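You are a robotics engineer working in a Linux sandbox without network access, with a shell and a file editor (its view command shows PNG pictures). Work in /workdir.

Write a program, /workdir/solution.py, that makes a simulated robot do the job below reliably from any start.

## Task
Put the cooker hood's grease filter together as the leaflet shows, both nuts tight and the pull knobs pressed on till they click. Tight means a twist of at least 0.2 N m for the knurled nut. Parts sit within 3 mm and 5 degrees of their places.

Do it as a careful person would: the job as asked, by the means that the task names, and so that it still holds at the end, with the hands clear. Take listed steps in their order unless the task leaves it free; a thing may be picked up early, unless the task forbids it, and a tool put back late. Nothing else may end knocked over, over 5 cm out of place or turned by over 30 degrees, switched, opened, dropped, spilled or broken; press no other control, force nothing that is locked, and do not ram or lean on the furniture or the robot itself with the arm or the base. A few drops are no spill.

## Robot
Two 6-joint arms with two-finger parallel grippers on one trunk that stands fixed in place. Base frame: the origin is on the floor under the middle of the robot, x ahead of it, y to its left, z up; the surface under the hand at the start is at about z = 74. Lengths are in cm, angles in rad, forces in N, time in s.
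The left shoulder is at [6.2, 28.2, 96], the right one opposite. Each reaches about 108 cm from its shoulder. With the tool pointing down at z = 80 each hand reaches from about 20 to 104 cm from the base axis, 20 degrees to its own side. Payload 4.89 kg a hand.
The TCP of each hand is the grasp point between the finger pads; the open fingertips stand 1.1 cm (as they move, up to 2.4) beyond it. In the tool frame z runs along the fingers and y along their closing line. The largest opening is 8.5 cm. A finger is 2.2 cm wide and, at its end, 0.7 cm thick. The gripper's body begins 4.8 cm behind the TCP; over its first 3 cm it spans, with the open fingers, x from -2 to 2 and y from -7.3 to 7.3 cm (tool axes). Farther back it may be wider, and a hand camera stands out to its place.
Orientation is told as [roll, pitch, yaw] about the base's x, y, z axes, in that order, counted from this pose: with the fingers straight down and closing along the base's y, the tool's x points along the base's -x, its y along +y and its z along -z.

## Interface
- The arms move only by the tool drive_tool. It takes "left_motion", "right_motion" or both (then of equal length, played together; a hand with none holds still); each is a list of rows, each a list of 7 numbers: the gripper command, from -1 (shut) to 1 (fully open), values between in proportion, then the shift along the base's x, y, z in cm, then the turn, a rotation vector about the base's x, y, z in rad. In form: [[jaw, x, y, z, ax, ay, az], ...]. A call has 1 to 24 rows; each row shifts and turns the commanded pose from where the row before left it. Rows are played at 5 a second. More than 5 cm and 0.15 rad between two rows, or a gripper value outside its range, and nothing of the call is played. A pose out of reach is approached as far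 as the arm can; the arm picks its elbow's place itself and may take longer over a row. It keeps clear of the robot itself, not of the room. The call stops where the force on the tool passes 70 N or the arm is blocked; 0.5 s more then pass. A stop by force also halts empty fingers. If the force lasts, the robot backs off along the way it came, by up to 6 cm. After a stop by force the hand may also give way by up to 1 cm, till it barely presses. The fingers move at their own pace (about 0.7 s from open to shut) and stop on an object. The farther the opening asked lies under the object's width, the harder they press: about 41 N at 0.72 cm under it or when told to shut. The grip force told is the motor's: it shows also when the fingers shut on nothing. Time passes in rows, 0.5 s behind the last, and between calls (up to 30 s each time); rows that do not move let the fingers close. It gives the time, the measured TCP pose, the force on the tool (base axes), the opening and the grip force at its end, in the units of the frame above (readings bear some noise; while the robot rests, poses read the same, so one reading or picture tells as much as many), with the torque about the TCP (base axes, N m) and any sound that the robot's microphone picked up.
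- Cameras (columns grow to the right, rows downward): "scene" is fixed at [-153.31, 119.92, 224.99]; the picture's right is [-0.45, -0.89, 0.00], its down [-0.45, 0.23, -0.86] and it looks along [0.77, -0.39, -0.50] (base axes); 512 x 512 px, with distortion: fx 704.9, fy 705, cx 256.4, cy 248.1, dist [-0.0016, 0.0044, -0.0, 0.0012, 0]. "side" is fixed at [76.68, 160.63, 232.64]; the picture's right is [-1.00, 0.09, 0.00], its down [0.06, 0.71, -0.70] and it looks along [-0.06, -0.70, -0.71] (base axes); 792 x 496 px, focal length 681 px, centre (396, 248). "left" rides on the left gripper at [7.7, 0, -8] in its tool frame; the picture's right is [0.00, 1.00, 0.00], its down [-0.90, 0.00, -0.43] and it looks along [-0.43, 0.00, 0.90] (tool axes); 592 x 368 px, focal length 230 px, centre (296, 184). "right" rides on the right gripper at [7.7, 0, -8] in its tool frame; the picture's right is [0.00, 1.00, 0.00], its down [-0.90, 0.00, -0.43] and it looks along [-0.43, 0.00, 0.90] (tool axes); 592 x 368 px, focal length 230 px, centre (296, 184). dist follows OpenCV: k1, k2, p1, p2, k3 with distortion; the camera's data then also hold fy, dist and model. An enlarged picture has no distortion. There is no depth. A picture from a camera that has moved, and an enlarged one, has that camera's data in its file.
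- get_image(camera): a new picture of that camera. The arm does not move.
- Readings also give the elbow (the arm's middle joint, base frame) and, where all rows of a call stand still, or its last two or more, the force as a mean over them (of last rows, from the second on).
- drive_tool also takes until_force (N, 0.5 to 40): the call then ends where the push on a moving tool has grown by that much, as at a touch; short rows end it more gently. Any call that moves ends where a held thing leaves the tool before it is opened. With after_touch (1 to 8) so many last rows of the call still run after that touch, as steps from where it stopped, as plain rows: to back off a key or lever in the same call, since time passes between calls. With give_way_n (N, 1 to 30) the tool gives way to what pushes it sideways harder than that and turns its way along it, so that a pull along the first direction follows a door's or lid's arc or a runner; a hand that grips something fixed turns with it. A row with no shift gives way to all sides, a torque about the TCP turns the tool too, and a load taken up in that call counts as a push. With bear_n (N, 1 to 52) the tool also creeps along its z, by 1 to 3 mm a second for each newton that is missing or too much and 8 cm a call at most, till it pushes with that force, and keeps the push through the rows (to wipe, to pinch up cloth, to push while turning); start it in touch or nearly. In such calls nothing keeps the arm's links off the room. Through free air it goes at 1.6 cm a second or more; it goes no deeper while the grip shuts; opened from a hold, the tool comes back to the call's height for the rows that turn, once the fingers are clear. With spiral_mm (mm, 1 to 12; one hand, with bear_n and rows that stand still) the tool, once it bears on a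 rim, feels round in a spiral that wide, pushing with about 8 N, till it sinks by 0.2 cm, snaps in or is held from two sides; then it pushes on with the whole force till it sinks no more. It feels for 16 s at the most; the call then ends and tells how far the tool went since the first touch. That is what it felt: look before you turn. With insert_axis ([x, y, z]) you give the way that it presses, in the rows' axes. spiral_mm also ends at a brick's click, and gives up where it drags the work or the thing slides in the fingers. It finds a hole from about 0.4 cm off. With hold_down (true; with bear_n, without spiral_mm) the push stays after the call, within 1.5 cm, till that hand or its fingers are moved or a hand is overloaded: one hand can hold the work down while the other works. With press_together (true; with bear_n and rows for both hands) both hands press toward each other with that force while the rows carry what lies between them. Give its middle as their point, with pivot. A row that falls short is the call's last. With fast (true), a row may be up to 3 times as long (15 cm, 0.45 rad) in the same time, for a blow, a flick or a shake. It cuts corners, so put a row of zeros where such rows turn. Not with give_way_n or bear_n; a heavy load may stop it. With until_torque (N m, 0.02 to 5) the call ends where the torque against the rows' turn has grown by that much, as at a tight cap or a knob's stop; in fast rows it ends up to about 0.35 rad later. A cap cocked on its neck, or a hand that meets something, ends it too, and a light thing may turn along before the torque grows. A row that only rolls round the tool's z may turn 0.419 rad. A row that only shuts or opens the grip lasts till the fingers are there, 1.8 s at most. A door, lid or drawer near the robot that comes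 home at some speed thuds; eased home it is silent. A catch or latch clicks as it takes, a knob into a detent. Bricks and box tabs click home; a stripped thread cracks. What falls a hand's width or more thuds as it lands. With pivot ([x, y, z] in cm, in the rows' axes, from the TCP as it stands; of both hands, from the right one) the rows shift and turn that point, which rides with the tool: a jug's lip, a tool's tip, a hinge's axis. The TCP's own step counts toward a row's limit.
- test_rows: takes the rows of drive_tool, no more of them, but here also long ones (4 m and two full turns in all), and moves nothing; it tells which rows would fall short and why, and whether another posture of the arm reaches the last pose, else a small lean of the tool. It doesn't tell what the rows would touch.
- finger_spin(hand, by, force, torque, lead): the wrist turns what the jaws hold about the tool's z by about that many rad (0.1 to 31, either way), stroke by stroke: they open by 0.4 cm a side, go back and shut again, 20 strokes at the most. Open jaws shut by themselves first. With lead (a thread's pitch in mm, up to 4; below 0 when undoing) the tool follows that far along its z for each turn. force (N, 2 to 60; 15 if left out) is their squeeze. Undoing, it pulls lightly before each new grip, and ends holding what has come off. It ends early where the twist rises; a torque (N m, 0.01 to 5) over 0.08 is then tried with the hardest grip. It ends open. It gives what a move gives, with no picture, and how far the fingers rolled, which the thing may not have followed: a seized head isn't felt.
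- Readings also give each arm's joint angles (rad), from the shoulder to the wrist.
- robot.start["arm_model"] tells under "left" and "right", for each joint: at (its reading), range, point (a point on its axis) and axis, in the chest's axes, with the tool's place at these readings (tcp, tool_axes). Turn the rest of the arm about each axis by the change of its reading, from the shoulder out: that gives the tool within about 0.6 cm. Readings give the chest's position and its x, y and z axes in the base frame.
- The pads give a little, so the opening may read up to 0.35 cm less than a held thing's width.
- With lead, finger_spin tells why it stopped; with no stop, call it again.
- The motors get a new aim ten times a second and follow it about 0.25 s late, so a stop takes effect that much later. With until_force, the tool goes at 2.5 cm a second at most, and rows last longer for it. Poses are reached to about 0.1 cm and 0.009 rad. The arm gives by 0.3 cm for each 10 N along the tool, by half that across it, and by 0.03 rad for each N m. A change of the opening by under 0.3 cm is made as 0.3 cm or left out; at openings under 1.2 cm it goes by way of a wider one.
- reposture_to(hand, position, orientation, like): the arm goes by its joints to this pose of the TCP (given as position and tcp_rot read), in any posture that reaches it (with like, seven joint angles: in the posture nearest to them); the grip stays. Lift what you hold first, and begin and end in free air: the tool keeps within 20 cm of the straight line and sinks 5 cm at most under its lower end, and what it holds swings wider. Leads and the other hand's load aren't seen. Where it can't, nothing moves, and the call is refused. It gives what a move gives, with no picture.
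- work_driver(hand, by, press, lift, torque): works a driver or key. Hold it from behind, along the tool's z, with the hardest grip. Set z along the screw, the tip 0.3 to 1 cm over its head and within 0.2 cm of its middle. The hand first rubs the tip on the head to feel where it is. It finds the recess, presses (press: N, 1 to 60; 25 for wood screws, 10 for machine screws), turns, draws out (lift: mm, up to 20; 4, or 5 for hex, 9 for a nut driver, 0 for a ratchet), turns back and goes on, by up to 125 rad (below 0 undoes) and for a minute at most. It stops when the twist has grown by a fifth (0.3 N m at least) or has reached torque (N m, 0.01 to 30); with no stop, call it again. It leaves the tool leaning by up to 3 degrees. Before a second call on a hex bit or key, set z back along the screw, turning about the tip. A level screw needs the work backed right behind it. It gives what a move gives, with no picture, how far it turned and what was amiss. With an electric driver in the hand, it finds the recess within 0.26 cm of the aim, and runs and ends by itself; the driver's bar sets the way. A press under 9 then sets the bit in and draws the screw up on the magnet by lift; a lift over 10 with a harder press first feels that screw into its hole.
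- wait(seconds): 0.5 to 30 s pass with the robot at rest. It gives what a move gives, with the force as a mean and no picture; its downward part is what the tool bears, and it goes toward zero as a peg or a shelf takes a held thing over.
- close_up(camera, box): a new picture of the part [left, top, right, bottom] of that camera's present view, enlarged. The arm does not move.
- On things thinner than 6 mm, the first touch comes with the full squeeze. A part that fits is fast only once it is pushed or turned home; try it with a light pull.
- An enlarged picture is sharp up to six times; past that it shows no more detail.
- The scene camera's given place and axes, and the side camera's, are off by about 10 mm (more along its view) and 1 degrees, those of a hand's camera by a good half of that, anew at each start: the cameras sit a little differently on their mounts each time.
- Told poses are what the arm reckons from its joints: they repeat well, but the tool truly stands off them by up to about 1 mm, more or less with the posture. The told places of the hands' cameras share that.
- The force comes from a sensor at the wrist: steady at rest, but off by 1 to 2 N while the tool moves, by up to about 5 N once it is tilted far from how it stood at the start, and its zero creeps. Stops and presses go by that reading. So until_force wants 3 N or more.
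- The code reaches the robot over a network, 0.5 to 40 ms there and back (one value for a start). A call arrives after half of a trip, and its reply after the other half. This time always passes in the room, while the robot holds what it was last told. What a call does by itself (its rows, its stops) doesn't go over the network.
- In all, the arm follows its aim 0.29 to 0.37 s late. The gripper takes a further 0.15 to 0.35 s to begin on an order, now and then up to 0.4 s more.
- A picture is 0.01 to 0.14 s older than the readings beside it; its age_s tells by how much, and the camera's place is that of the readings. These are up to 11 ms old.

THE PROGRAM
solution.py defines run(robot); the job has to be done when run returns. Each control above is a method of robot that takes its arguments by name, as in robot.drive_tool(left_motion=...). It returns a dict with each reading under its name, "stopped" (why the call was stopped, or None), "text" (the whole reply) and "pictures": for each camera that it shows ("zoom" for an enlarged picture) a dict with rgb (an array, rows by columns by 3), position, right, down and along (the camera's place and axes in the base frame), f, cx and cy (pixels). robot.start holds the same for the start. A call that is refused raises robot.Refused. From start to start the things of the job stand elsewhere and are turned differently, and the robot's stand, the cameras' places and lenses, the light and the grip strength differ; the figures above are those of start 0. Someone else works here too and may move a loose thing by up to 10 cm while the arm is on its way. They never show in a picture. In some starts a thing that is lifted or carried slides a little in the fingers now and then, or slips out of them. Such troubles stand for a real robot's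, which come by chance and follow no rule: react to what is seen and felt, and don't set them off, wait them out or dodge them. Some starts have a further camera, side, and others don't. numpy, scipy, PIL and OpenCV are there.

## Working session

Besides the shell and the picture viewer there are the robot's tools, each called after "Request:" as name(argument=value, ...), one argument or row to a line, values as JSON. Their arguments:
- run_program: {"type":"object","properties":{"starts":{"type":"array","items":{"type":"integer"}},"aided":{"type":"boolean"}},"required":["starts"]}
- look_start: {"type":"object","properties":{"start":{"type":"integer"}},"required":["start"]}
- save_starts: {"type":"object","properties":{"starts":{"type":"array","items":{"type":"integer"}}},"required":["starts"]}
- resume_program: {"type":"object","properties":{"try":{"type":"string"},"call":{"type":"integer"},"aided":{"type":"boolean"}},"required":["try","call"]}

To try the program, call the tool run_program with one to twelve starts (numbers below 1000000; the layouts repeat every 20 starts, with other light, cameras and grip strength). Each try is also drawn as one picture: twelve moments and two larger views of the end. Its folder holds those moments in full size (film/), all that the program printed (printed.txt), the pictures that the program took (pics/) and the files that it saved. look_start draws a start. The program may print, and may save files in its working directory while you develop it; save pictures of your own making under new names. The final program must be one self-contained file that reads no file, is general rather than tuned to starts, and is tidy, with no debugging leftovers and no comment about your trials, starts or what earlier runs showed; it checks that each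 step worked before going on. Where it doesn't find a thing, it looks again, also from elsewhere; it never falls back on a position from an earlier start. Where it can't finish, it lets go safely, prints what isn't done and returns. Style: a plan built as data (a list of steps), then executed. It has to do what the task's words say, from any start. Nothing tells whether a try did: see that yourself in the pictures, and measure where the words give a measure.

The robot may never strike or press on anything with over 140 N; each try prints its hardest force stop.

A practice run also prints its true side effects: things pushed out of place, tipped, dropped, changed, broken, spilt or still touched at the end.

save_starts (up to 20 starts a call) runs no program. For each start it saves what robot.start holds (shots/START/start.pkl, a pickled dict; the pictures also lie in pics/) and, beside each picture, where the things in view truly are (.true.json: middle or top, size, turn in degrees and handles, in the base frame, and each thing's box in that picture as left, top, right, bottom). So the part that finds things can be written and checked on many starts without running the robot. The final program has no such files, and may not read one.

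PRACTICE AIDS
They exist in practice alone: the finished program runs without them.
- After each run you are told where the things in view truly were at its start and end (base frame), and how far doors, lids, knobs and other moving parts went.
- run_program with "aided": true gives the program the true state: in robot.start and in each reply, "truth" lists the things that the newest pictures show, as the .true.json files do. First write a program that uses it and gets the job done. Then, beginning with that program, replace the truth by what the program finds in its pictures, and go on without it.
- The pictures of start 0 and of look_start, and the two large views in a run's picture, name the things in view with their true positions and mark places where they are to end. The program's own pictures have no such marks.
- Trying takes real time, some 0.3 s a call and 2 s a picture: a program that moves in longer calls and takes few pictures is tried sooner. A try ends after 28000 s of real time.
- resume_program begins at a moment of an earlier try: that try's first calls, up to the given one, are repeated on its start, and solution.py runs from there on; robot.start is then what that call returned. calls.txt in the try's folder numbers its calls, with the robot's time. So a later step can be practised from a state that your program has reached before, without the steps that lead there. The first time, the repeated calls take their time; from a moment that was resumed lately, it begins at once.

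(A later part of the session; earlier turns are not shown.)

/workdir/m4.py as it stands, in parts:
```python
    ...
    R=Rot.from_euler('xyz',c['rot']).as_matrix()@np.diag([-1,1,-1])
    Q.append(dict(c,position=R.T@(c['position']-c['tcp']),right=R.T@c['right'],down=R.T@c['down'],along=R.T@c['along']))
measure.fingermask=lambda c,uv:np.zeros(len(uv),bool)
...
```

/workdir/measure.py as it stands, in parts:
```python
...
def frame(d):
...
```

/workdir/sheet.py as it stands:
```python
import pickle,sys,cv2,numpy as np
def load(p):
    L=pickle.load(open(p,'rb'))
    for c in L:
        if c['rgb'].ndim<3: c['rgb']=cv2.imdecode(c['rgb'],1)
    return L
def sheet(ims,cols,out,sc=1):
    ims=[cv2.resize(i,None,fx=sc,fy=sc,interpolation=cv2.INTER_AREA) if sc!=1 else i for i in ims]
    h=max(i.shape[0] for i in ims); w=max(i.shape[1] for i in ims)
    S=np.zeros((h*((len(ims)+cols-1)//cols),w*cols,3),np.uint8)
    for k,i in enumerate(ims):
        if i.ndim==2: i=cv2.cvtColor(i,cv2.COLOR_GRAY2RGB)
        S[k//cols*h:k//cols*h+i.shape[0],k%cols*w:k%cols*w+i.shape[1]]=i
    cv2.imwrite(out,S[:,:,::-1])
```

View /workdir/tmp/a.png

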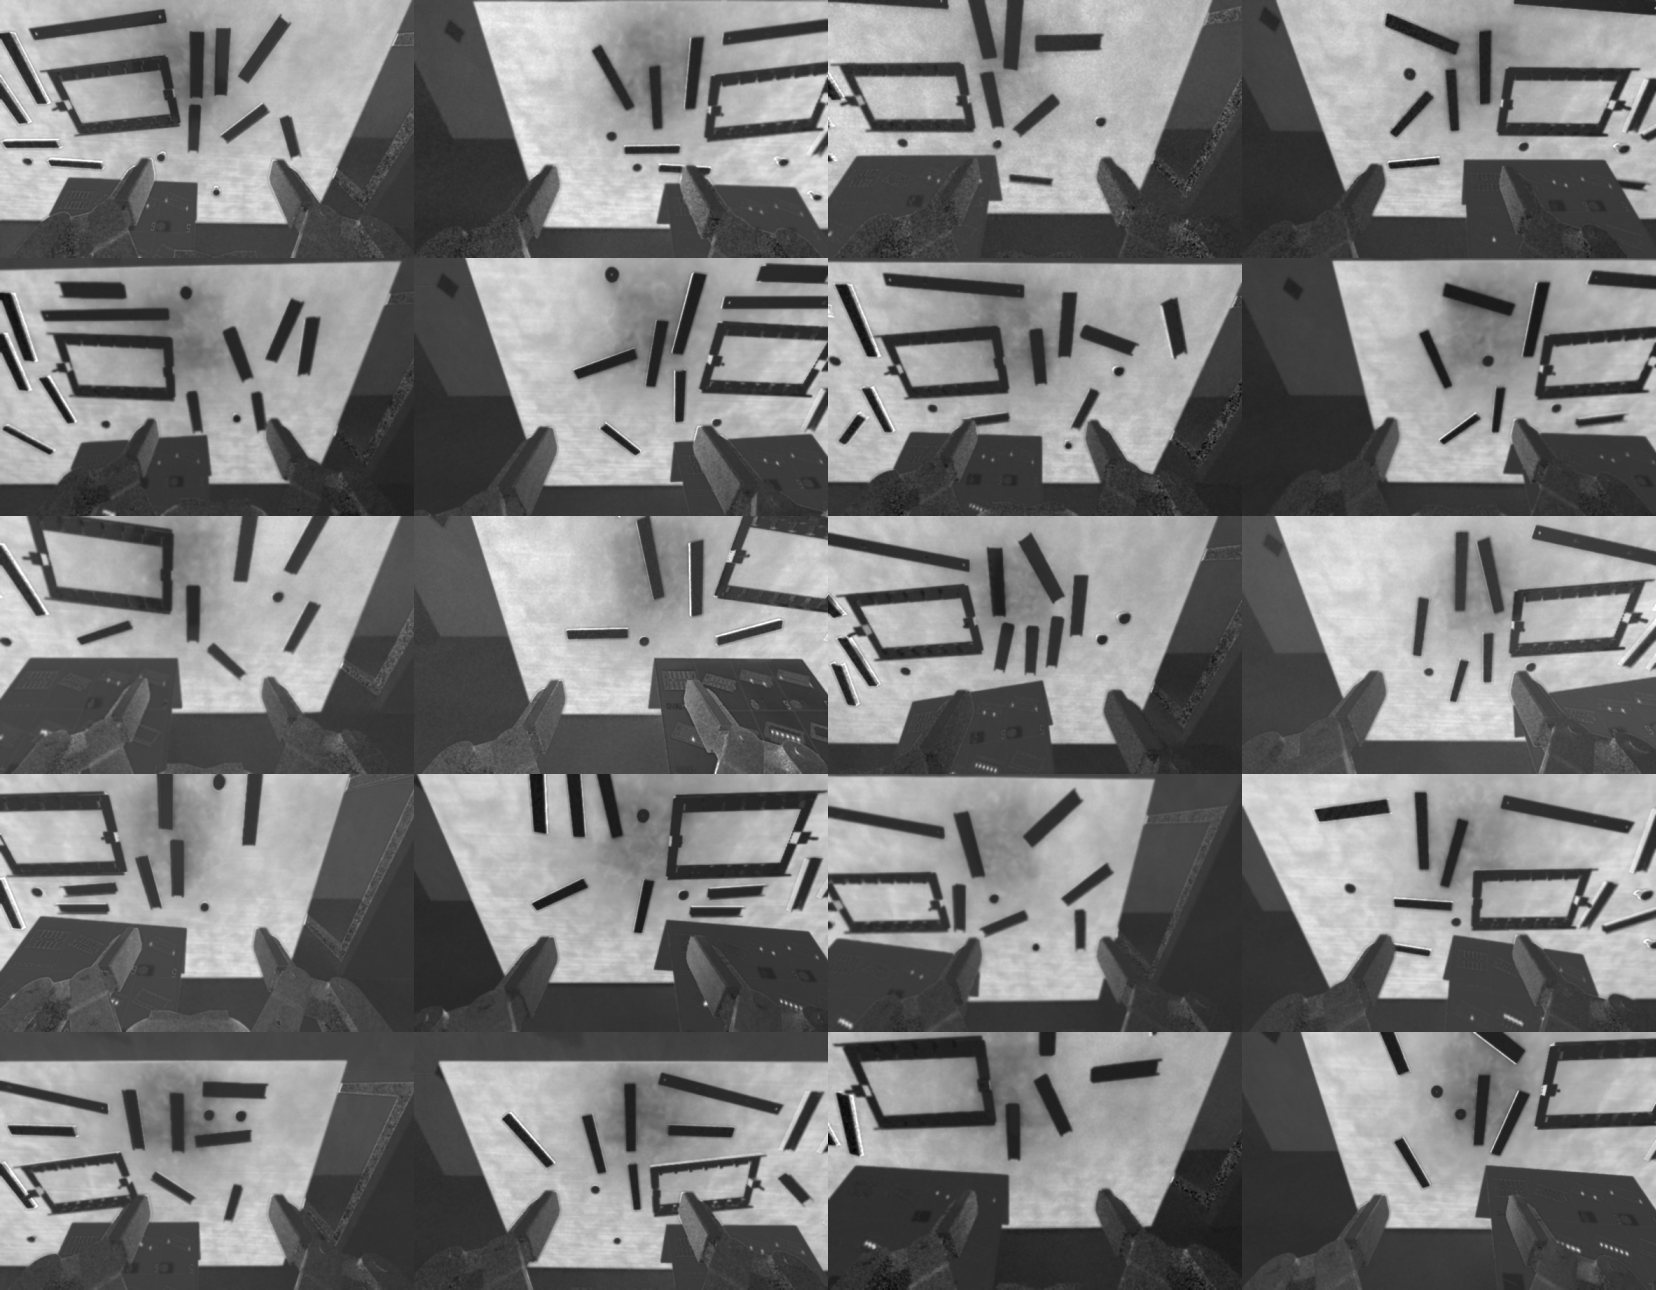

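```bash
cd /workdir; cat > src/a_geometry.py <<'EOF'
"""Put the cooker hood's grease filter together as its leaflet shows.

Every thing is described by a small edge model. The hand cameras are calibrated on the frame, the
models are fitted to their pictures, and each part is lined up with its seat in one and the same
picture before it is lowered. Lengths are in cm, angles in rad, poses are 4 x 4 matrices.
"""
import itertools
from dataclasses import dataclass, field
from functools import cached_property, lru_cache

import cv2
import numpy as np
from scipy.optimize import least_squares
from scipy.spatial import ConvexHull
from scipy.spatial.transform import Rotation


class Trouble(Exception):
    """A step did not work as expected."""


# ------------------------------------------------------------------------------------------ poses

inverse = np.linalg.inv
norm = np.linalg.norm


def pose(x=0.0, y=0.0, z=0.0, roll=0.0, pitch=0.0, yaw=0.0):
    matrix = np.eye(4)
    matrix[:3, :3] = Rotation.from_euler("xyz", [roll, pitch, yaw]).as_matrix()
    matrix[:3, 3] = x, y, z
    return matrix


def numbers(matrix):
    """The x, y, z, roll, pitch and yaw of a pose."""
    return np.r_[matrix[:3, 3], Rotation.from_matrix(matrix[:3, :3]).as_euler("xyz")]


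def placed(matrix, points):
    return np.asarray(points, float) @ matrix[:3, :3].T + matrix[:3, 3]


def raised(matrix, height):
    return pose(z=height) @ matrix


def distance(first, second):
    return norm(first[:2, 3] - second[:2, 3])


# ----------------------------------------------------------------------------------------- shapes

def prism(section, axis, start, end):
    """Corners and edges of a polygon drawn out along an axis."""
    count = len(section)
    near, far = (np.insert(np.array(section, float), axis, at, axis=1) for at in (start, end))
    edges = [(ring[i], ring[(i + 1) % count]) for ring in (near, far) for i in range(count)]
    return np.vstack([near, far]), edges + list(zip(near, far))


def box(x0, x1, y0, y1, z0, z1):
    return prism([(x0, y0), (x1, y0), (x1, y1), (x0, y1)], 2, z0, z1)


def turned(x, y, *profile):
    """Corners and edges of a round body with the given (radius, height) rings."""
    count = 48 if profile[0][0] > 0.5 else 16
    angles = np.linspace(0, 2 * np.pi, count, endpoint=False)
    rings = [np.c_[x + r * np.cos(angles), y + r * np.sin(angles), np.full(count, z)]
             for r, z in profile]
    return np.vstack(rings), [(ring[i - 1], ring[i]) for ring in rings for i in range(count)]


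def outline(body):
    """The edges of a body without its bulk."""
    return None, body[1]


def bulk(body):
    """The bulk of a body without its edges."""
    return body[0], []


class Shape:
    """Convex bodies, and points along the edges that a camera may see."""

    def __init__(self, bodies, spacing=0.25):
        self.corners = [corners for corners, _ in bodies if corners is not None]
        self.hulls = [np.unique(ConvexHull(c).equations.round(5), axis=0) for c in self.corners]
        points, tangents = [], []
        for start, end in itertools.chain(*(edges for _, edges in bodies)):
            length = norm(end - start)
            count = max(1, round(length / spacing))
            points += [start + (end - start) * (i + 0.5) / count for i in range(count)]
            tangents += [(end - start) / length] * count
        self.points, self.tangents = np.array(points), np.array(tangents)

    def hides(self, points, eye):
        """Which points (in the shape's axes) it hides from an eye."""
        hidden = np.zeros(len(points), bool)
        for hull in self.hulls:
            outside = points @ hull[:, :3].T + hull[:, 3] + 0.012
            slope = (eye - points) @ hull[:, :3].T + 1e-12
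            share = -outside / slope
            enter = np.where(slope < 0, share, 0).max(axis=1).clip(0)
            leave = np.where(slope > 0, share, 1).min(axis=1).clip(None, 1)
            hidden |= enter < leave
        return hidden

    def clearance(self, points):
        """How far the nearest of the points (in the shape's axes) stays outside it, at least."""
        return min((points @ hull[:, :3].T + hull[:, 3]).max(axis=1).min() for hull in self.hulls)


def channel(half, web):
    """A U-section along x with its web at the given height."""
    wall, inner, outer, height = 0.2, 1.2, 1.4, 1.4
    rim, floor = height - web, abs(web - wall)
    section = [(-outer, rim), (-outer, web), (outer, web), (outer, rim),
               (inner, rim), (inner, floor), (-inner, floor), (-inner, rim)]
    walls = [bulk(box(-half, half, s * inner, s * outer, 0, height)) for s in (-1, 1)]
    return Shape([outline(prism(section, 0, -half, half)),
                  bulk(box(-half, half, -outer, outer, web, floor))] + walls, spacing=0.15)


def frame_shape():
    def tooth(y, foot, shoulder, crown, top, x0, x1):
        return prism([(y - foot, 0), (y + foot, 0), (y + foot, shoulder), (y + crown, top),
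                      (y - crown, top), (y - foot, shoulder)], 0, x0, x1)

    bodies = []
    for s in (-1, 1):
        wall = [(s * 8.08, 0), (s * 8.48, 0), (s * 8.48, 2.01), (s * 8.27, 2.01), (s * 8.08, 1.8)]
        bodies += [box(s * 5.64, s * 8.48, -14.58, 14.58, 0, 0.37),
                   box(-5.64, 5.64, s * 12.52, s * 14.58, 0, 0.37),
                   prism(wall, 1, -14.58, 14.58),
                   box(-1.16, 1.16, s * 12.52, s * 14.58, 0, 2.42),
                   turned(0, s * STUD_Y, (0.3, 2.42), (0.2, STUD_TOP))]
        for y in range(-12, 13, 4):
            bodies.append(tooth(y, 0.525, 1.22, 0.295, 1.57, s * 5.82, s * 7.09))
            bodies.append(tooth(y, 1.12, 1.99, 0.84, 2.3, s * 7.09, s * 7.94) if abs(y) < 12
                          else box(s * 7.09, s * 7.94, y - 1.07, y + 1.07, 0, 1.53))
    return Shape(bodies, spacing=0.35)


def bar_shape():
    pins = [turned(s * PIN_X, 0, (0.4, 1.0), (0.4, 1.87), (0.24, PIN_TOP)) for s in (-1, 1)]
    holes = [outline(turned(s * STUD_Y, 0, (0.37, 1.0))) for s in (-1, 1)]
    return Shape([box(-14.6, 14.6, -1.1, 1.1, 0, 1.0)] + pins + holes)


def fingertip(gap):
    """How far the fingertips stand beyond the TCP at an opening."""
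    return np.sqrt(5.715 ** 2 - (gap / 2 - 0.55) ** 2) - 3.28


@lru_cache(maxsize=None)
def gripper_shape(gap):
    """The hand about its TCP, with z up, y along the closing line and the camera towards -x."""
    half, tip = gap / 2, -fingertip(gap)
    bodies = [box(-3.8, 3.8, -4.3, 4.3, 7.0, 15.0), box(-2.0, 2.0, -3.6, 3.6, 4.8, 7.0),
              box(3.8, 5.6, -1.5, 1.5, 8.6, 12.0), turned(0, 0, (4.6, 15.0), (5.5, 30.0))]
    for s in (-1, 1):
        knuckle = [(half + 0.2, tip + 3.0), (half + 1.3, tip + 2.6), (half + 3.2, tip + 4.3),
                   (half + 2.9, tip + 5.6), (half - 0.1, tip + 5.0), (half - 0.1, tip + 3.8)]
        links = [(half - 0.1, tip + 4.0), (half + 3.1, tip + 4.3), (6.9, 6.5), (6.9, 8.0),
                 (0.5, 8.0), (0.3, 5.0)]
        bodies += [box(-1.1, 1.1, s * half, s * (half + 0.7), tip, tip + 3.8),
                   box(-1.1, 1.1, s * half, s * (half + 1.25), tip + 1.0, tip + 3.8),
                   prism([(s * y, z) for y, z in knuckle], 0, -1.4, 1.4),
                   prism([(s * y, z) for y, z in links], 0, -2.0, 2.0)]
    return Shape([bulk(body) for body in bodies])


STUD_Y, STUD_TOP = 13.5, 4.9            # in the frame's axes
PIN_X, PIN_TOP = 6.0, 2.0               # in the bar's axes
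CAMERA_CASE = Shape([bulk(box(-9.8, -3.8, -2.5, 2.5, 7.0, 12.0))])
LEAFLET = Shape([prism([(0, 0), (14.3, 26.5), (19.0, 0)], 1, -21.0, 21.0)], spacing=0.7)


@dataclass(frozen=True, eq=False)
class Kind:
    name: str
    shape: Shape
    length: float
    width: float
    top: float                          # height of the face that shows from above
    dark: bool = False

    @property
    def round(self):
        return self.length == self.width


FRAME = Kind("frame", frame_shape(), 17.0, 29.2, 1.2)
TROUGH = Kind("trough", channel(7.0, 0.0), 14.0, 2.8, 1.1)
BAFFLE = Kind("baffle", channel(8.0, 1.4), 16.0, 2.8, 1.4, dark=True)
BAR = Kind("bar", bar_shape(), 29.2, 2.2, 1.0)
NUT = Kind("nut", Shape([turned(0, 0, (1.16, 1.4)) [:2] and outline(turned(0, 0, (1.16, 1.4))),
                         outline(turned(0, 0, (0.33, 1.4))),
                         bulk(turned(0, 0, (1.3, 0), (1.3, 1.25), (1.16, 1.4)))]), 2.6, 2.6, 1.4)
KNOB = Kind("knob", Shape([turned(0, 0, (1.4, 1.5), (1.4, 2.5), (1.11, 2.8)),
                           turned(0, 0, (0.9, 0), (0.9, 1.5))]), 2.8, 2.8, 2.7, dark=True)
EOF
sed -i 's/turned(0, 0, (1.16, 1.4)) \[:2\] and outline/outline/' src/a_geometry.py
cat > src/b_vision.py <<'EOF'


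# ----------------------------------------------------------------------------------------- vision

CELL = 0.25                             # grid of the maps in which things are searched


class View:
    """A hand camera's picture with the corrected camera pose and the hand that took it."""

    def __init__(self, picture, correction, hand, gap):
        self.told = np.eye(4)
        self.told[:3] = np.column_stack([picture[k] for k in ("right", "down", "along", "position")])
        self.camera = self.told @ correction
        self.rgb = np.asarray(picture["rgb"], np.float32)
        self.size = np.array(self.rgb.shape[1::-1])
        self.f, self.centre = picture["f"], np.array([picture["cx"], picture["cy"]]) - 0.5
        self.hand, self.gap = hand, gap

    def project(self, points):
        """Pixels and depths of points in the base frame."""
        local = placed(inverse(self.camera), points)
        depth = np.maximum(local[:, 2], 0.5)
        return local[:, :2] / depth[:, None] * self.f + self.centre, depth

    def sample(self, image, pixels):
        pixels = pixels.astype(np.float32)
        return cv2.remap(image, pixels[..., 0], pixels[..., 1], cv2.INTER_LINEAR)

    @cached_property
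    def open(self):
        """1 where the picture is not covered by the hand itself."""
        mask = np.ones(self.size[::-1], np.uint8)
        for corners in gripper_shape(round(self.gap, 1)).corners:
            if corners[:, 2].min() < 6.0:
                pixels = self.project(placed(self.hand, corners))[0]
                cv2.fillConvexPoly(mask, cv2.convexHull(pixels.round().astype(np.int32)), 0)
        return cv2.erode(mask, np.ones((5, 5)), borderValue=0, borderType=cv2.BORDER_CONSTANT)

    @cached_property
    def tones(self):
        """The picture with its dark tones spread out, scaled so that its grain is about 1."""
        tones = cv2.GaussianBlur(np.sqrt(self.rgb + 4), (0, 0), 0.7)
        grain = np.median(norm(tones[:, 1:] - tones[:, :-1], axis=2)[self.open[:, 1:] > 0])
        return tones / max(grain, 0.07)

    @cached_property
    def layers(self):
        """For each pixel how grey (not wood) it is, how dark, and whether it counts."""
        smooth = cv2.GaussianBlur(self.rgb, (0, 0), 0.8)
        bright = smooth.sum(axis=2)
        red = (smooth[..., 0] - smooth[..., 2]) / (bright + 12)
        wood_red = np.percentile(red[self.open > 0], 85)
        grey = np.clip((0.62 * wood_red - red) / (0.33 * wood_red), 0, 1)
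        wood = ((grey == 0) & (self.open > 0)).astype(np.float32)
        around = (cv2.blur(bright * wood, (61, 61)) + 1) / (cv2.blur(wood, (61, 61)) + 0.01)
        dark = np.clip((0.95 - bright / around) / 0.3, 0, 1)
        return np.dstack([grey, dark, self.open]).astype(np.float32)

    def from_above(self, xs, ys, height):
        """The layers as a map of the level plane at a height."""
        grid = np.stack(np.broadcast_arrays(xs[None, :], ys[:, None], height), axis=-1)
        pixels = self.project(grid.reshape(-1, 3))[0].reshape(len(ys), len(xs), 2)
        return self.sample(self.layers, pixels)


def edge_evidence(view, shape, at, reach, blockers):
    """For the visible edge points: how the pose moves them, and the picture's edges beside them."""
    points = placed(at, shape.points)
    pixels, depth = view.project(points)
    along = view.project(placed(at, shape.points + 0.01 * shape.tangents))[0] - pixels
    scale, length = view.f / depth, norm(along, axis=1)
    seen = np.flatnonzero((view.sample(view.open, pixels[None])[0] > 0) & (length > 0.003 * scale))
    for other, where in [(shape, at)] + list(blockers):
        local = inverse(where)
        seen = seen[~other.hides(placed(local, points[seen]), placed(local, view.camera[:3, 3]))]
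    if len(seen) < 4:
        return None
    pixels, scale, along = pixels[seen], scale[seen], along[seen] / length[seen, None]
    across = along[:, ::-1] * (-1, 1)

    slant = -(across * (pixels - view.centre)).sum(axis=1) / view.f
    push = np.c_[across, slant] @ view.camera[:3, :3].T @ at[:3, :3]
    jacobian = np.c_[push, np.cross(shape.points[seen], push)]

    half = np.ceil(reach * scale.max()) + 3
    steps = np.arange(-half, half + 0.1, 0.5)
    line = pixels[:, None] + steps[None, :, None] * across[:, None]
    profile = sum(view.sample(view.tones, line + side * along[:, None]) for side in (-1.3, 0, 1.3)) / 3
    slope = norm(profile[:, 2:] - profile[:, :-2], axis=2)
    before, middle, after = slope[:, :-2], slope[:, 1:-1], slope[:, 2:]
    peak = (middle >= before) & (middle > after) & (view.sample(view.open, line)[:, 2:-2] > 0)
    strength = peak * np.clip((middle - 2.0) / (middle + 2.0), 0, 1)
    offset = steps[2:-2] + 0.25 * (before - after) / np.minimum(before - 2 * middle + after, -1e-6)
    best = np.argsort(-strength, axis=1)[:, :7]
    strength, offset = (np.take_along_axis(a, best, axis=1) for a in (strength, offset))
    return jacobian, offset / scale[:, None], strength, 1 / scale


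def search(jacobian, offset, strength, blur, spans):
    """The shift on a grid within the spans that lays most edge points on edges."""
    moves = np.sqrt((jacobian ** 2).mean(axis=0)) + 1e-6
    counts = np.where(spans > 0, np.clip(np.ceil(2 * spans * moves / blur.min()), 1, 6), 0)
    grid = np.array(list(itertools.product(
        *(np.arange(-n, n + 1) * span / max(n, 1) for span, n in zip(spans, counts)))))
    shifts = grid @ jacobian.T
    limit = np.abs(shifts).max() + 1e-3
    table = np.linspace(-limit, limit, 81)
    match = (strength[:, None] * np.exp(-0.5 * ((table[None, :, None] - offset[:, None])
                                                / blur[:, None, None]) ** 2)).max(axis=2)
    index = np.rint((shifts + limit) * 40 / limit).astype(int)
    return grid[match[np.arange(len(match)), index].sum(axis=1).argmax()]


def fit(views, shape, start, spans, slack=(0,) * 6, blockers=()):
    """Lay a shape's edges on the pictures' edges.

    Spans give how far x, y, z, roll, pitch and yaw (in the shape's axes) are searched, slack how far
    they may merely give way. Returns the pose and its support: the share of the evidence that
    agrees with it, in the searched direction where that is least.
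    """
    spans, at = np.array(spans, float), start
    freedom = np.maximum(spans, slack)
    free = freedom > 0
    widest = max(spans[:3].max(), 0.2)
    for share, blur in ((1.0, widest / 5), (0.35, widest / 12), (0.0, 0.03)):
        evidence = [e for e in (edge_evidence(view, shape, at, 2 * share * widest + 0.15, blockers)
                                for view in views) if e]
        if not evidence:
            return start, 0.0
        jacobian, offset, strength, pixel = map(np.concatenate, zip(*evidence))
        blur = np.maximum(blur, 0.6 * pixel)
        shift = search(jacobian, offset, strength, blur, share * spans) if share else np.zeros(6)
        gone = numbers(inverse(start) @ at)
        for _ in range(6):
            miss = offset - (jacobian @ shift)[:, None]
            weight = strength * np.exp(-0.5 * (miss / blur[:, None]) ** 2)
            miss, weight = miss[np.arange(len(miss)), weight.argmax(axis=1)], weight.max(axis=1)
            weighted = jacobian[:, free].T * weight / (2 * blur) ** 2
            prior = 1 / freedom[free] ** 2
            shift[free] += np.linalg.solve(weighted @ jacobian[:, free] + np.diag(prior),
                                           weighted @ miss - prior * (gone + shift)[free])
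        at = at @ pose(*shift)
    say = jacobian[:, spans > 0] ** 2
    return at, (weight @ say / (say.sum(axis=0) + 1.0)).min()


def lying_spans(kind, reach):
    """Search spans for a thing that lies flat."""
    return reach, reach, 0, 0, 0, 0 if kind.round else 1.2 * reach / max(kind.length, kind.width)


@lru_cache(maxsize=None)
def stencils(kind, yaw):
    """Weights for a map: over the thing's top, and over the bare table beside it and at its ends."""
    count = int((np.hypot(kind.length, kind.width) / 2 + 2) / CELL)
    y, x = np.mgrid[-count:count + 1, -count:count + 1] * CELL
    ends = np.abs(x * np.cos(yaw) + y * np.sin(yaw)) - kind.length / 2
    sides = np.abs(y * np.cos(yaw) - x * np.sin(yaw)) - kind.width / 2
    if kind.round:
        ends = sides = np.hypot(x, y) - kind.width / 2
    out = np.maximum(ends, sides)
    top, near = (out < -0.3) & (out > -2.0), (out > 0.4) & (out < 1.2)
    return [(zone / zone.sum()).astype(np.float32)
            for zone in (top, near & (sides >= ends), near & (ends >= sides))]


def candidates(view, kind, table):
    """Rough poses at which the picture looks as if a thing of that kind lay on the table."""
    xs, ys = (np.arange(-42, 42, CELL) + at for at in view.camera[:2, 3])
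    grey, dark, known = np.moveaxis(view.from_above(xs, ys, table + kind.top), 2, 0)
    alike = grey if kind is FRAME else grey * (dark if kind.dark else 1 - 0.6 * dark)
    alike, grey = known * alike + (1 - known) * 0.2, known * grey + (1 - known) * 0.4
    yaws = [0.0] if kind.round else np.arange(-np.pi / 2, np.pi / 2, 1.2 / max(kind.length, kind.width))
    scores = []
    for yaw in yaws:
        top, sides, ends = stencils(kind, yaw)
        scores.append(cv2.filter2D(alike, -1, top) - cv2.filter2D(grey, -1, 0.7 * sides + 0.5 * ends))
    turn, score = np.argmax(scores, axis=0), np.max(scores, axis=0)
    peaks = np.argwhere((score > 0.35) & (score == cv2.dilate(score, np.ones((11, 11)))))
    return [(score[j, i], pose(xs[i], ys[j], table, yaw=yaws[turn[j, i]])) for j, i in peaks]
EOF
cat > devlib.py <<'EOF'
import pickle,sys,cv2,numpy as np,glob,time
from sheet import load,sheet
import types
M=types.ModuleType('M'); sys.modules['M']=M
exec(compile(''.join(open(f).read() for f in sorted(glob.glob('/workdir/src/[a-z]_*.py'))),'main','exec'),M.__dict__)
from M import *
np.set_printoptions(precision=3,suppress=True,linewidth=160)
def mkview(c,corr=np.eye(4)): return View(c,corr,pose(*c['tcp'],*c['rot']),c['gap'])
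NAMES={'filter frame':FRAME,'grease trough':TROUGH,'baffle':BAFFLE,'clamp bar':BAR,'knurled nut':NUT,'pull knob':KNOB}
def truth(things):
    out=[]
    for t in things:
        k=NAMES.get(t['name'])
        if k: out.append((k,pose(*t['centre'][:2],74,yaw=np.radians(t['yaw']+(0 if k is BAR else 90)))))
    return out
def draw(view,items,sc=1,blockers=(),mask=True):
    im=cv2.resize(view.rgb.astype(np.uint8),None,fx=sc,fy=sc,interpolation=cv2.INTER_CUBIC)
    if mask:
        m=cv2.resize(view.open,None,fx=sc,fy=sc,interpolation=cv2.INTER_NEAREST); e=m-cv2.erode(m,np.ones((3,3))); im[e>0]=(0,128,255)
    for shape,at,*col in items:
        P=placed(at,shape.points); ok=np.ones(len(P),bool)
        for o,w in [(shape,at)]+[b for b in blockers if b[1] is not at]:
            ok&=~o.hides(placed(inverse(w),P),placed(inverse(w),view.camera[:3,3]))
        for u,v in ((view.project(P[ok])[0]+0.5)*sc).astype(int):
            if 0<=u<im.shape[1] and 0<=v<im.shape[0]: im[v,u]=col[0] if col else (0,255,0)
    return im
STARTS=(2,3,6,7,9,12,14,15,17,18)
def data(s): return load(f'runs/007_start{s}/log.pkl'),truth(pickle.load(open(f'runs/007_start{s}/things.pkl','rb')))
EOF
cat > t1.py <<'EOF'
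from devlib import *
for s in STARTS[:10]:
    L,T=data(s); t0=time.time(); good={};bad={}
    for c in L[:6]:
        v=mkview(c)
        for k in (FRAME,BAR,TROUGH,BAFFLE,NUT,KNOB):
            for sc,p in candidates(v,k,74):
                q,sup=fit([v],k.shape,p,lying_spans(k,0.7),(0,0,0.5,0.01,0.01,0) if not k.round else (0,)*6)
                d=min([distance(q,t) for kk,t in T if kk is k]+[99])
                (good if d<1.6 else bad).setdefault(k.name,[]).append((round(float(sc),2),round(float(sup),2))+((tuple(q[:2,3].round().astype(int).tolist()),) if d>=1.6 and sup>0.25 else ()))
    print('start',s,round(time.time()-t0,1),'s')
    for k in good: print('  ',k,'good',len(good[k]),np.percentile(good[k],[0,25,75],axis=0).T.ravel(),'bad',len(bad.get(k,[])),[b for b in bad.get(k,[]) if len(b)>2][:4])
EOF
python3 t1.py 2>&1 | head -30
```

```text
start 2 29.3 s
   frame good 3 [0.63  0.635 0.715 0.41  0.45  0.545] bad 27 [(0.38, 0.27, (68, 15)), (0.47, 0.27, (68, 15)), (0.38, 0.27, (104, 12))]
   bar good 4 [0.78  0.788 0.943 0.37  0.407 0.477] bad 62 [(0.46, 0.38, (63, 1)), (0.82, 0.33, (62, 6)), (0.55, 0.31, (62, 14)), (0.39, 0.31, (61, 20))]
   trough good 14 [0.61  0.833 0.95  0.53  0.593 0.67 ] bad 93 [(0.39, 0.35, (55, -7)), (0.8, 0.27, (54, -1)), (0.63, 0.37, (62, 0)), (0.6, 0.4, (62, 3))]
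   baffle good 13 [0.36 0.8  0.98 0.32 0.55 0.68] bad 1 []
   nut good 5 [0.91 0.99 1.   0.46 0.55 0.69] bad 130 [(0.77, 0.49, (71, -6)), (0.72, 0.45, (54, -5)), (0.59, 0.37, (63, -5)), (0.76, 0.31, (67, -5))]
   knob good 2 [0.84  0.863 0.907 0.68  0.688 0.703] bad 62 [(0.77, 0.32, (68, -10)), (0.79, 0.27, (69, -28)), (0.76, 0.26, (83, -28)), (0.76, 0.26, (83, -15))]
start 3 31.5 s
   frame good 4 [0.4   0.52  0.682 0.32  0.35  0.515] bad 34 [(0.48, 0.25, (70, 9))]
   bar good 3 [0.46  0.645 0.835 0.29  0.335 0.475] bad 94 [(0.75, 0.27, (62, -1)), (0.38, 0.25, (76, -16)), (0.52, 0.32, (64, -9)), (0.67, 0.32, (63, -2))]
   trough good 14 [0.6   0.785 0.988 0.    0.31  0.435] bad 121 [(0.87, 0.3, (49, 6)), (0.76, 0.35, (62, 7)), (0.48, 0.27, (67, 13)), (0.42, 0.29, (57, 31))]
   knob good 3 [0.47  0.715 0.975 0.32  0.375 0.44 ] bad 44 [(0.89, 0.3, (80, 20)), (0.78, 0.31, (77, -44)), (0.58, 0.25, (73, -41)), (0.78, 0.33, (68, -35))]
   baffle good 11 [0.8   0.96  0.99  0.62  0.665 0.78 ] bad 8 [(0.57, 0.3, (63, -30))]
   nut good 7 [0.96  0.97  0.99  0.35  0.605 0.64 ] bad 126 [(0.58, 0.31, (62, -9)), (0.59, 0.26, (62, -5)), (0.59, 0.29, (62, -1)), (0.58, 0.31, (62, 3))]
start 6 27.3 s
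   frame good 2 [0.59  0.6   0.62  0.31  0.345 0.415] bad 20 [(0.83, 0.34, (72, 6))]
   trough good 12 [0.67  0.827 0.99  0.35  0.41  0.518] bad 93 [(0.73, 0.34, (63, 2)), (0.7, 0.41, (64, 5)), (0.99, 0.47, (54, 6)), (0.72, 0.26, (64, 11))]
   knob good 2 [0.61  0.615 0.625 0.5   0.51  0.53 ] bad 52 [(0.65, 0.26, (67, -12)), (0.77, 0.29, (73, -40)), (0.75, 0.26, (68, -27)), (0.77, 0.29, (75, -22))]
   bar good 2 [0.83 0.83 0.83 0.44 0.44 0.44] bad 79 [(0.55, 0.34, (64, 3)), (0.39, 0.33, (64, -3)), (0.65, 0.32, (64, 7)), (0.5, 0.3, (64, 9))]
   baffle good 11 [0.62  0.855 0.975 0.4   0.475 0.645] bad 9 [(0.64, 0.43, (62, -13)), (0.53, 0.35, (81, -12)), (0.76, 0.48, (81, -11)), (0.76, 0.47, (82, -12))]
   nut good 4 [0.86  0.883 0.952 0.52  0.588 0.645] bad 135 [(0.68, 0.35, (71, -6)), (0.76, 0.41, (58, -5)), (0.75, 0.3, (67, -4)), (0.61, 0.27, (63, -4))]
start 7 28.2 s
   frame good 4 [0.42  0.578 0.718 0.43  0.453 0.49 ] bad 19 []
   bar good 4 [0.87  0.877 0.915 0.2   0.207 0.48 ] bad 79 [(0.43, 0.26, (77, -5)), (0.44, 0.28, (65, 1)), (0.47, 0.26, (64, 3)), (0.87, 0.36, (64, 7))]
   trough good 12 [0.56 0.9  0.99 0.34 0.45 0.55] bad 101 [(0.55, 0.26, (71, -5)), (0.7, 0.35, (64, 0)), (0.64, 0.39, (64, 4)), (0.67, 0.42, (64, 8))]
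   baffle good 13 [0.41 0.91 0.97 0.11 0.43 0.68] bad 13 []
   nut good 7 [0.8   0.905 0.995 0.51  0.55  0.695] bad 128 [(0.7, 0.38, (72, -6)), (0.57, 0.31, (64, -5)), (0.72, 0.3, (69, -5)), (0.57, 0.38, (64, -1))]
   knob good 2 [0.93  0.938 0.953 0.39  0.408 0.443] bad 61 [(0.78, 0.26, (66, -9)), (0.77, 0.29, (75, -31)), (0.77, 0.26, (68, -9)), (0.98, 0.46, (72, 51))]
start 9 27.6 s
   frame good 4 [0.55  0.618 0.812 0.41  0.417 0.575] bad 18 []
```

```bash
cd /workdir; python3 - <<'EOF'
s=open('src/b_vision.py').read()
i=s.index('@lru_cache(maxsize=None)\ndef stencils')
s=s[:i]+'''@lru_cache(maxsize=None)
def zones(kind):
    """Points at the height of a thing's top: on it, and just off each of its four sides."""
    reach = max(kind.length, kind.width) / 2 + 1.2
    x, y = np.mgrid[-reach:reach:CELL, -reach:reach:CELL].reshape(2, -1) + CELL / 2
    ends, sides = np.abs(x) - kind.length / 2, np.abs(y) - kind.width / 2
    out = np.hypot(x, y) - kind.width / 2 if kind.round else np.maximum(ends, sides)
    near, at_end = (out > 0.45) & (out < 1.2), ends > sides
    chosen = [(out < -0.3) & (out > -2.0), near & at_end & (x > 0), near & at_end & (x < 0),
              near & ~at_end & (y > 0), near & ~at_end & (y < 0)]
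    return [np.c_[x, y, np.full(len(x), kind.top)][zone] for zone in chosen]


def likeness(layers, kind):
    """How much pixels look like the top of that kind of thing, and like any thing at all."""
    grey, dark, known = np.moveaxis(layers, -1, 0)
    alike = grey if kind is FRAME else grey * (dark if kind.dark else 1 - 0.5 * dark)
    return known * alike + (1 - known) * 0.2, known * grey + (1 - known) * 0.4


def resemblance(view, kind, at):
    """Near 1 where the picture shows such a thing with bare table around it."""
    top, *around = (likeness(view.sample(view.layers, view.project(placed(at, zone))[0][None]), kind)
                    for zone in zones(kind))
    covered = [grey.mean() for _, grey in around]
    return top[0].mean() - 0.5 * max(covered) - 0.7 * np.mean(covered)


def candidates(view, kind, table):
    """Rough poses at which the picture looks as if a thing of that kind lay on the table."""
    xs, ys = (np.arange(-42, 42, CELL) + at for at in view.camera[:2, 3])
    alike, grey = likeness(view.from_above(xs, ys, table + kind.top), kind)
    yaws = [0.0] if kind.round else np.arange(-np.pi / 2, np.pi / 2, 1.2 / max(kind.length, kind.width))
    half = int(np.hypot(kind.length, kind.width) / 2 / CELL) + 8
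    scores = []
    for yaw in yaws:
        stencils = np.zeros((2, 2 * half + 1, 2 * half + 1), np.float32)
        for number, zone in enumerate(zones(kind)):
            i, j = (np.rint(placed(pose(yaw=yaw), zone)[:, :2] / CELL).astype(int) + half).T
            np.add.at(stencils[min(number, 1)], (j, i), (0.3 if number else 1.0) / len(zone))
        scores.append(cv2.filter2D(alike, -1, stencils[0]) - cv2.filter2D(grey, -1, stencils[1]))
    turn, score = np.argmax(scores, axis=0), np.max(scores, axis=0)
    peaks = np.argwhere((score > 0.35) & (score == cv2.dilate(score, np.ones((11, 11)))))
    found = [pose(xs[i], ys[j], table, yaw=yaws[turn[j, i]]) for j, i in peaks]
    return [at for at in found if resemblance(view, kind, at) > 0.3]
'''
open('src/b_vision.py','w').write(s)
EOF
cat > t1.py <<'EOF'
from devlib import *
for s in STARTS[:10]:
    L,T=data(s); t0=time.time(); good={};bad={}; best={}
    for c in L[:6]:
        v=mkview(c)
        for k in (FRAME,BAR,TROUGH,BAFFLE,NUT,KNOB):
            for p in candidates(v,k,74):
                q,sup=fit([v],k.shape,p,lying_spans(k,0.7),(0,0,0.5,0.01,0.01,0) if not k.round else (0,)*6); sc=resemblance(v,k,q)
                d,i=min([(distance(q,t),i) for i,(kk,t) in enumerate(T) if kk is k]+[(99,-1)])
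                r=(round(float(sc),2),round(float(sup),2))
                if d<2.0: best[i]=max(best.get(i,(0,0)),r,key=sum)
                else: bad.setdefault(k.name,[]).append(r+tuple(q[:2,3].round().astype(int).tolist()))
    print('start',s,round(time.time()-t0,1),'s')
    for k in (FRAME,BAR,TROUGH,BAFFLE,NUT,KNOB):
        print('  ',k.name,'worst',min([best.get(i,(0,0)) for i,(kk,t) in enumerate(T) if kk is k],key=sum),'bad',len(bad.get(k.name,[])),sorted(bad.get(k.name,[]),key=lambda b:-b[0]-b[1])[:4 if k is KNOB else 2])
EOF
python3 t1.py 2>&1 | head -70
```

```text
start 2 24.9 s
   frame worst (0.67, 0.55) bad 10 [(0.41, 0.27, 68, 15), (0.35, 0.23, 70, 1)]
   bar worst (0.98, 0.62) bad 44 [(0.72, 0.33, 62, 6), (0.8, 0.22, 63, 6)]
   trough worst (0.68, 0.58) bad 60 [(0.61, 0.48, 53, 14), (0.6, 0.49, 55, 0)]
   baffle worst (0.96, 0.46) bad 0 []
   nut worst (1.0, 0.69) bad 103 [(0.63, 0.49, 71, -6), (0.7, 0.42, 71, -6)]
   knob worst (0.8, 0.71) bad 56 [(0.84, 0.62, 99, 33), (0.69, 0.62, 99, 33), (0.57, 0.2, 58, -35), (0.47, 0.27, 69, -28)]
start 3 26.2 s
   frame worst (0.79, 0.56) bad 10 [(0.46, 0.16, 69, 7), (0.41, 0.2, 70, -8)]
   bar worst (0.99, 0.57) bad 44 [(0.78, 0.27, 62, -1), (0.76, 0.23, 63, -3)]
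   trough worst (0.98, 0.37) bad 57 [(0.46, 0.58, 63, -10), (0.39, 0.62, 77, -9)]
   baffle worst (0.99, 0.64) bad 4 [(0.5, 0.25, 95, 30), (0.51, 0.24, 72, -29)]
   nut worst (0.99, 0.63) bad 78 [(0.46, 0.47, 49, -16), (0.49, 0.43, 50, 10)]
   knob worst (0.96, 0.45) bad 44 [(0.88, 0.42, 81, 20), (0.79, 0.46, 81, 19), (0.76, 0.3, 80, 20), (0.66, 0.33, 68, -35)]
start 6 25.8 s
   frame worst (0.59, 0.5) bad 10 [(0.32, 0.25, 72, 8), (0.38, 0.15, 72, 13)]
   bar worst (0.83, 0.44) bad 45 [(0.97, 0.25, 58, 9), (0.84, 0.16, 64, 8)]
   trough worst (0.74, 0.43) bad 60 [(0.61, 0.45, 64, 15), (0.59, 0.47, 57, 1)]
   baffle worst (0.95, 0.53) bad 8 [(0.84, 0.48, 81, -11), (0.85, 0.47, 82, -12)]
   nut worst (0.97, 0.53) bad 118 [(0.97, 0.56, 89, 0), (0.95, 0.56, 89, 0)]
   knob worst (0.5, 0.54) bad 46 [(0.91, 0.49, 87, 38), (0.87, 0.39, 86, 38), (0.6, 0.32, 90, -35), (0.61, 0.27, 67, -16)]
start 7 26.8 s
   frame worst (0.73, 0.5) bad 10 [(0.43, 0.21, 71, 3), (0.32, 0.25, 72, 3)]
   bar worst (0.93, 0.6) bad 44 [(0.81, 0.36, 64, 7), (0.79, 0.25, 64, 7)]
   trough worst (0.76, 0.42) bad 55 [(0.58, 0.45, 63, 14), (0.46, 0.55, 64, 14)]
   baffle worst (0.84, 0.71) bad 9 [(0.45, 0.04, 81, -16), (0.45, 0.04, 81, -16)]
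   nut worst (1.0, 0.56) bad 86 [(0.65, 0.33, 72, -6), (0.61, 0.36, 72, -6)]
   knob worst (0.87, 0.46) bad 40 [(0.94, 0.5, 73, 51), (0.9, 0.46, 72, 51), (0.57, 0.29, 87, -23), (0.57, 0.29, 87, -22)]
start 9 25.3 s
   frame worst (0.65, 0.56) bad 4 [(0.41, 0.23, 57, 0), (0.4, 0.13, 59, 14)]
   bar worst (0.9, 0.52) bad 46 [(0.78, 0.28, 51, 8), (0.52, 0.33, 51, 8)]
   trough worst (0.86, 0.34) bad 46 [(0.46, 0.53, 50, 1), (0.51, 0.45, 52, 16)]
   baffle worst (0.88, 0.62) bad 3 [(0.56, 0.13, 63, -12), (0.56, 0.13, 63, -12)]
   nut worst (0.97, 0.78) bad 58 [(0.51, 0.5, 57, -5), (0.49, 0.5, 43, -2)]
   knob worst (0.87, 0.48) bad 45 [(0.92, 0.5, 41, 32), (0.64, 0.17, 68, -12), (0.49, 0.31, 54, -15), (0.55, 0.23, 48, -31)]
start 12 29.0 s
   frame worst (0.76, 0.53) bad 6 [(0.42, 0.25, 71, -7), (0.34, 0.21, 71, 9)]
   bar worst (0.87, 0.42) bad 42 [(0.74, 0.3, 65, 0), (0.61, 0.31, 64, 0)]
   trough worst (0.93, 0.37) bad 62 [(0.49, 0.56, 64, 7), (0.45, 0.6, 78, 8)]
   baffle worst (0.9, 0.71) bad 0 []
   nut worst (0.99, 0.62) bad 90 [(0.42, 0.53, 64, 3), (0.5, 0.44, 69, 52)]
   knob worst (1.0, 0.61) bad 39 [(0.97, 0.63, 69, 52), (1.0, 0.6, 69, 51), (0.7, 0.18, 67, -19), (0.51, 0.25, 82, -26)]
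start 14 25.7 s
   frame worst (0.75, 0.64) bad 8 [(0.34, 0.25, 61, -13), (0.34, 0.24, 61, -9)]
   bar worst (0.65, 0.51) bad 88 [(0.71, 0.32, 54, -6), (0.68, 0.29, 55, -4)]
   trough worst (0.77, 0.57) bad 46 [(0.53, 0.51, 45, -15), (0.51, 0.51, 55, -12)]
   baffle worst (0.8, 0.74) bad 5 [(0.39, 0.13, 57, -48), (0.44, 0.03, 57, -39)]
   nut worst (0.94, 0.85) bad 78 [(0.73, 0.4, 61, 11), (0.69, 0.39, 61, 11)]
   knob worst (0.86, 0.59) bad 36 [(0.82, 0.71, 78, 29), (0.85, 0.62, 78, 29), (0.74, 0.45, 77, 29), (0.44, 0.33, 71, -39)]
start 15 26.4 s
   frame worst (0.83, 0.52) bad 14 [(0.44, 0.17, 77, -4), (0.37, 0.24, 76, -17)]
   bar worst (0.97, 0.45) bad 32 [(0.79, 0.32, 69, -9), (0.69, 0.32, 71, -10)]
   trough worst (0.95, 0.47) bad 62 [(0.6, 0.39, 59, 2), (0.49, 0.48, 69, -17)]
   baffle worst (0.92, 0.69) bad 3 [(0.57, 0.15, 78, 11), (0.43, 0.22, 79, 11)]
   nut worst (0.93, 0.46) bad 89 [(0.6, 0.38, 77, 6), (0.65, 0.3, 76, 6)]
   knob worst (0.87, 0.49) bad 45 [(0.87, 0.53, 75, 19), (0.71, 0.54, 75, 20), (0.82, 0.39, 75, 19), (0.67, 0.17, 67, -36)]
start 17 23.4 s
   frame worst (0.71, 0.56) bad 5 [(0.45, 0.25, 86, -13), (0.23, 0.26, 86, -13)]
   bar worst (0.87, 0.58) bad 49 [(0.74, 0.44, 79, -7), (0.55, 0.29, 78, -8)]
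   trough worst (0.81, 0.5) bad 47 [(0.52, 0.47, 59, -15), (0.56, 0.42, 79, -15)]
   baffle worst (0.63, 0.62) bad 1 [(0.27, 0.37, 62, -28)]
   nut worst (0.96, 0.63) bad 76 [(0.51, 0.58, 79, -15), (0.51, 0.51, 83, 6)]
   knob worst (0.96, 0.59) bad 43 [(0.72, 0.59, 65, 30), (0.53, 0.29, 65, -56), (0.52, 0.29, 78, -27), (0.55, 0.26, 66, -56)]
start 18 23.5 s
   frame worst (0.67, 0.63) bad 7 [(0.33, 0.28, 59, -2), (0.37, 0.23, 59, -3)]
   bar worst (0.68, 0.49) bad 26 [(0.74, 0.3, 52, 5), (0.73, 0.21, 52, 6)]
   trough worst (0.58, 0.41) bad 57 [(0.57, 0.6, 37, -8), (0.47, 0.51, 53, -2)]
   baffle worst (0.65, 0.78) bad 0 []
   nut worst (0.98, 0.8) bad 139 [(0.4, 0.58, 60, -7), (0.46, 0.51, 60, -7)]
   knob worst (0.95, 0.48) bad 40 [(0.99, 0.5, 39, 39), (0.51, 0.31, 60, -14), (0.54, 0.27, 71, -42), (0.56, 0.19, 72, -42)]
```

```bash
cd /workdir; cat > t2.py <<'EOF'
from devlib import *
R={}
for s in STARTS:
    L,T=data(s)
    for c in L:
        if c['zoom']!=1: continue
        v=mkview(c); sm=cv2.GaussianBlur(v.rgb,(0,0),.8); b=sm.sum(2); wood=((v.layers[...,0]==0)&(v.open>0)).astype(np.float32)
        ratio=b/((cv2.blur(b*wood,(61,61))+1)/(cv2.blur(wood,(61,61))+.01))
        for k,p in T:
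            if k is FRAME: continue
            px=v.project(placed(p,zones(k)[0]))[0][None]; l=v.sample(v.layers,px)[0]
            ok=(l[:,2]>.9)&(l[:,0]>.8)
            if ok.mean()<0.5: continue
            d=p[:3,3]-v.camera[:3,3]; a=np.degrees(np.arctan2(norm(d[:2]),-d[2]))
            R.setdefault((k.name,int(a//12)*12),[]).append(np.median(v.sample(ratio,px)[0][ok]))
for k in sorted(R): print(k,len(R[k]),np.percentile(R[k],[0,5,50,95,100]))
EOF
python3 t2.py
```

```text
('baffle', 0) 19 [0.423 0.425 0.538 0.666 0.711]
('baffle', 12) 55 [0.296 0.385 0.558 0.715 0.818]
('baffle', 24) 55 [0.275 0.303 0.464 0.725 0.849]
('baffle', 36) 71 [0.215 0.292 0.395 0.517 0.717]
('baffle', 48) 64 [0.209 0.267 0.347 0.502 0.535]
('baffle', 60) 12 [0.244 0.272 0.363 0.458 0.462]
('bar', 0) 2 [2.303 2.327 2.545 2.763 2.788]
('bar', 12) 16 [1.655 1.666 1.991 2.252 2.306]
('bar', 24) 26 [1.259 1.413 1.652 1.981 2.38 ]
('bar', 36) 38 [1.143 1.264 1.382 1.656 1.855]
('bar', 48) 4 [1.136 1.146 1.273 1.551 1.588]
('bar', 60) 1 [1.035 1.035 1.035 1.035 1.035]
('knob', 0) 1 [0.619 0.619 0.619 0.619 0.619]
('knob', 12) 15 [0.439 0.472 0.57  0.698 0.819]
('knob', 24) 7 [0.502 0.503 0.518 0.649 0.661]
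('knob', 36) 6 [0.48  0.482 0.508 0.588 0.599]
('knob', 48) 4 [0.448 0.449 0.466 0.519 0.526]
('knob', 60) 1 [0.629 0.629 0.629 0.629 0.629]
('nut', 0) 6 [1.928 1.967 2.334 2.578 2.588]
('nut', 12) 23 [1.491 1.661 2.058 2.531 2.551]
('nut', 24) 23 [1.05  1.268 1.653 1.966 1.982]
('nut', 36) 45 [0.997 1.082 1.305 1.552 1.586]
('nut', 48) 28 [0.874 0.885 1.096 1.371 1.584]
('nut', 60) 13 [0.77  0.842 0.971 1.568 1.781]
('trough', 0) 20 [1.652 1.664 2.413 2.758 3.639]
('trough', 12) 54 [1.345 1.529 2.067 2.436 2.907]
('trough', 24) 78 [1.011 1.145 1.526 2.03  2.226]
('trough', 36) 89 [0.623 0.778 1.058 1.479 1.938]
('trough', 48) 78 [0.411 0.488 0.78  1.118 1.378]
('trough', 60) 17 [0.357 0.407 0.623 0.979 1.053]
```

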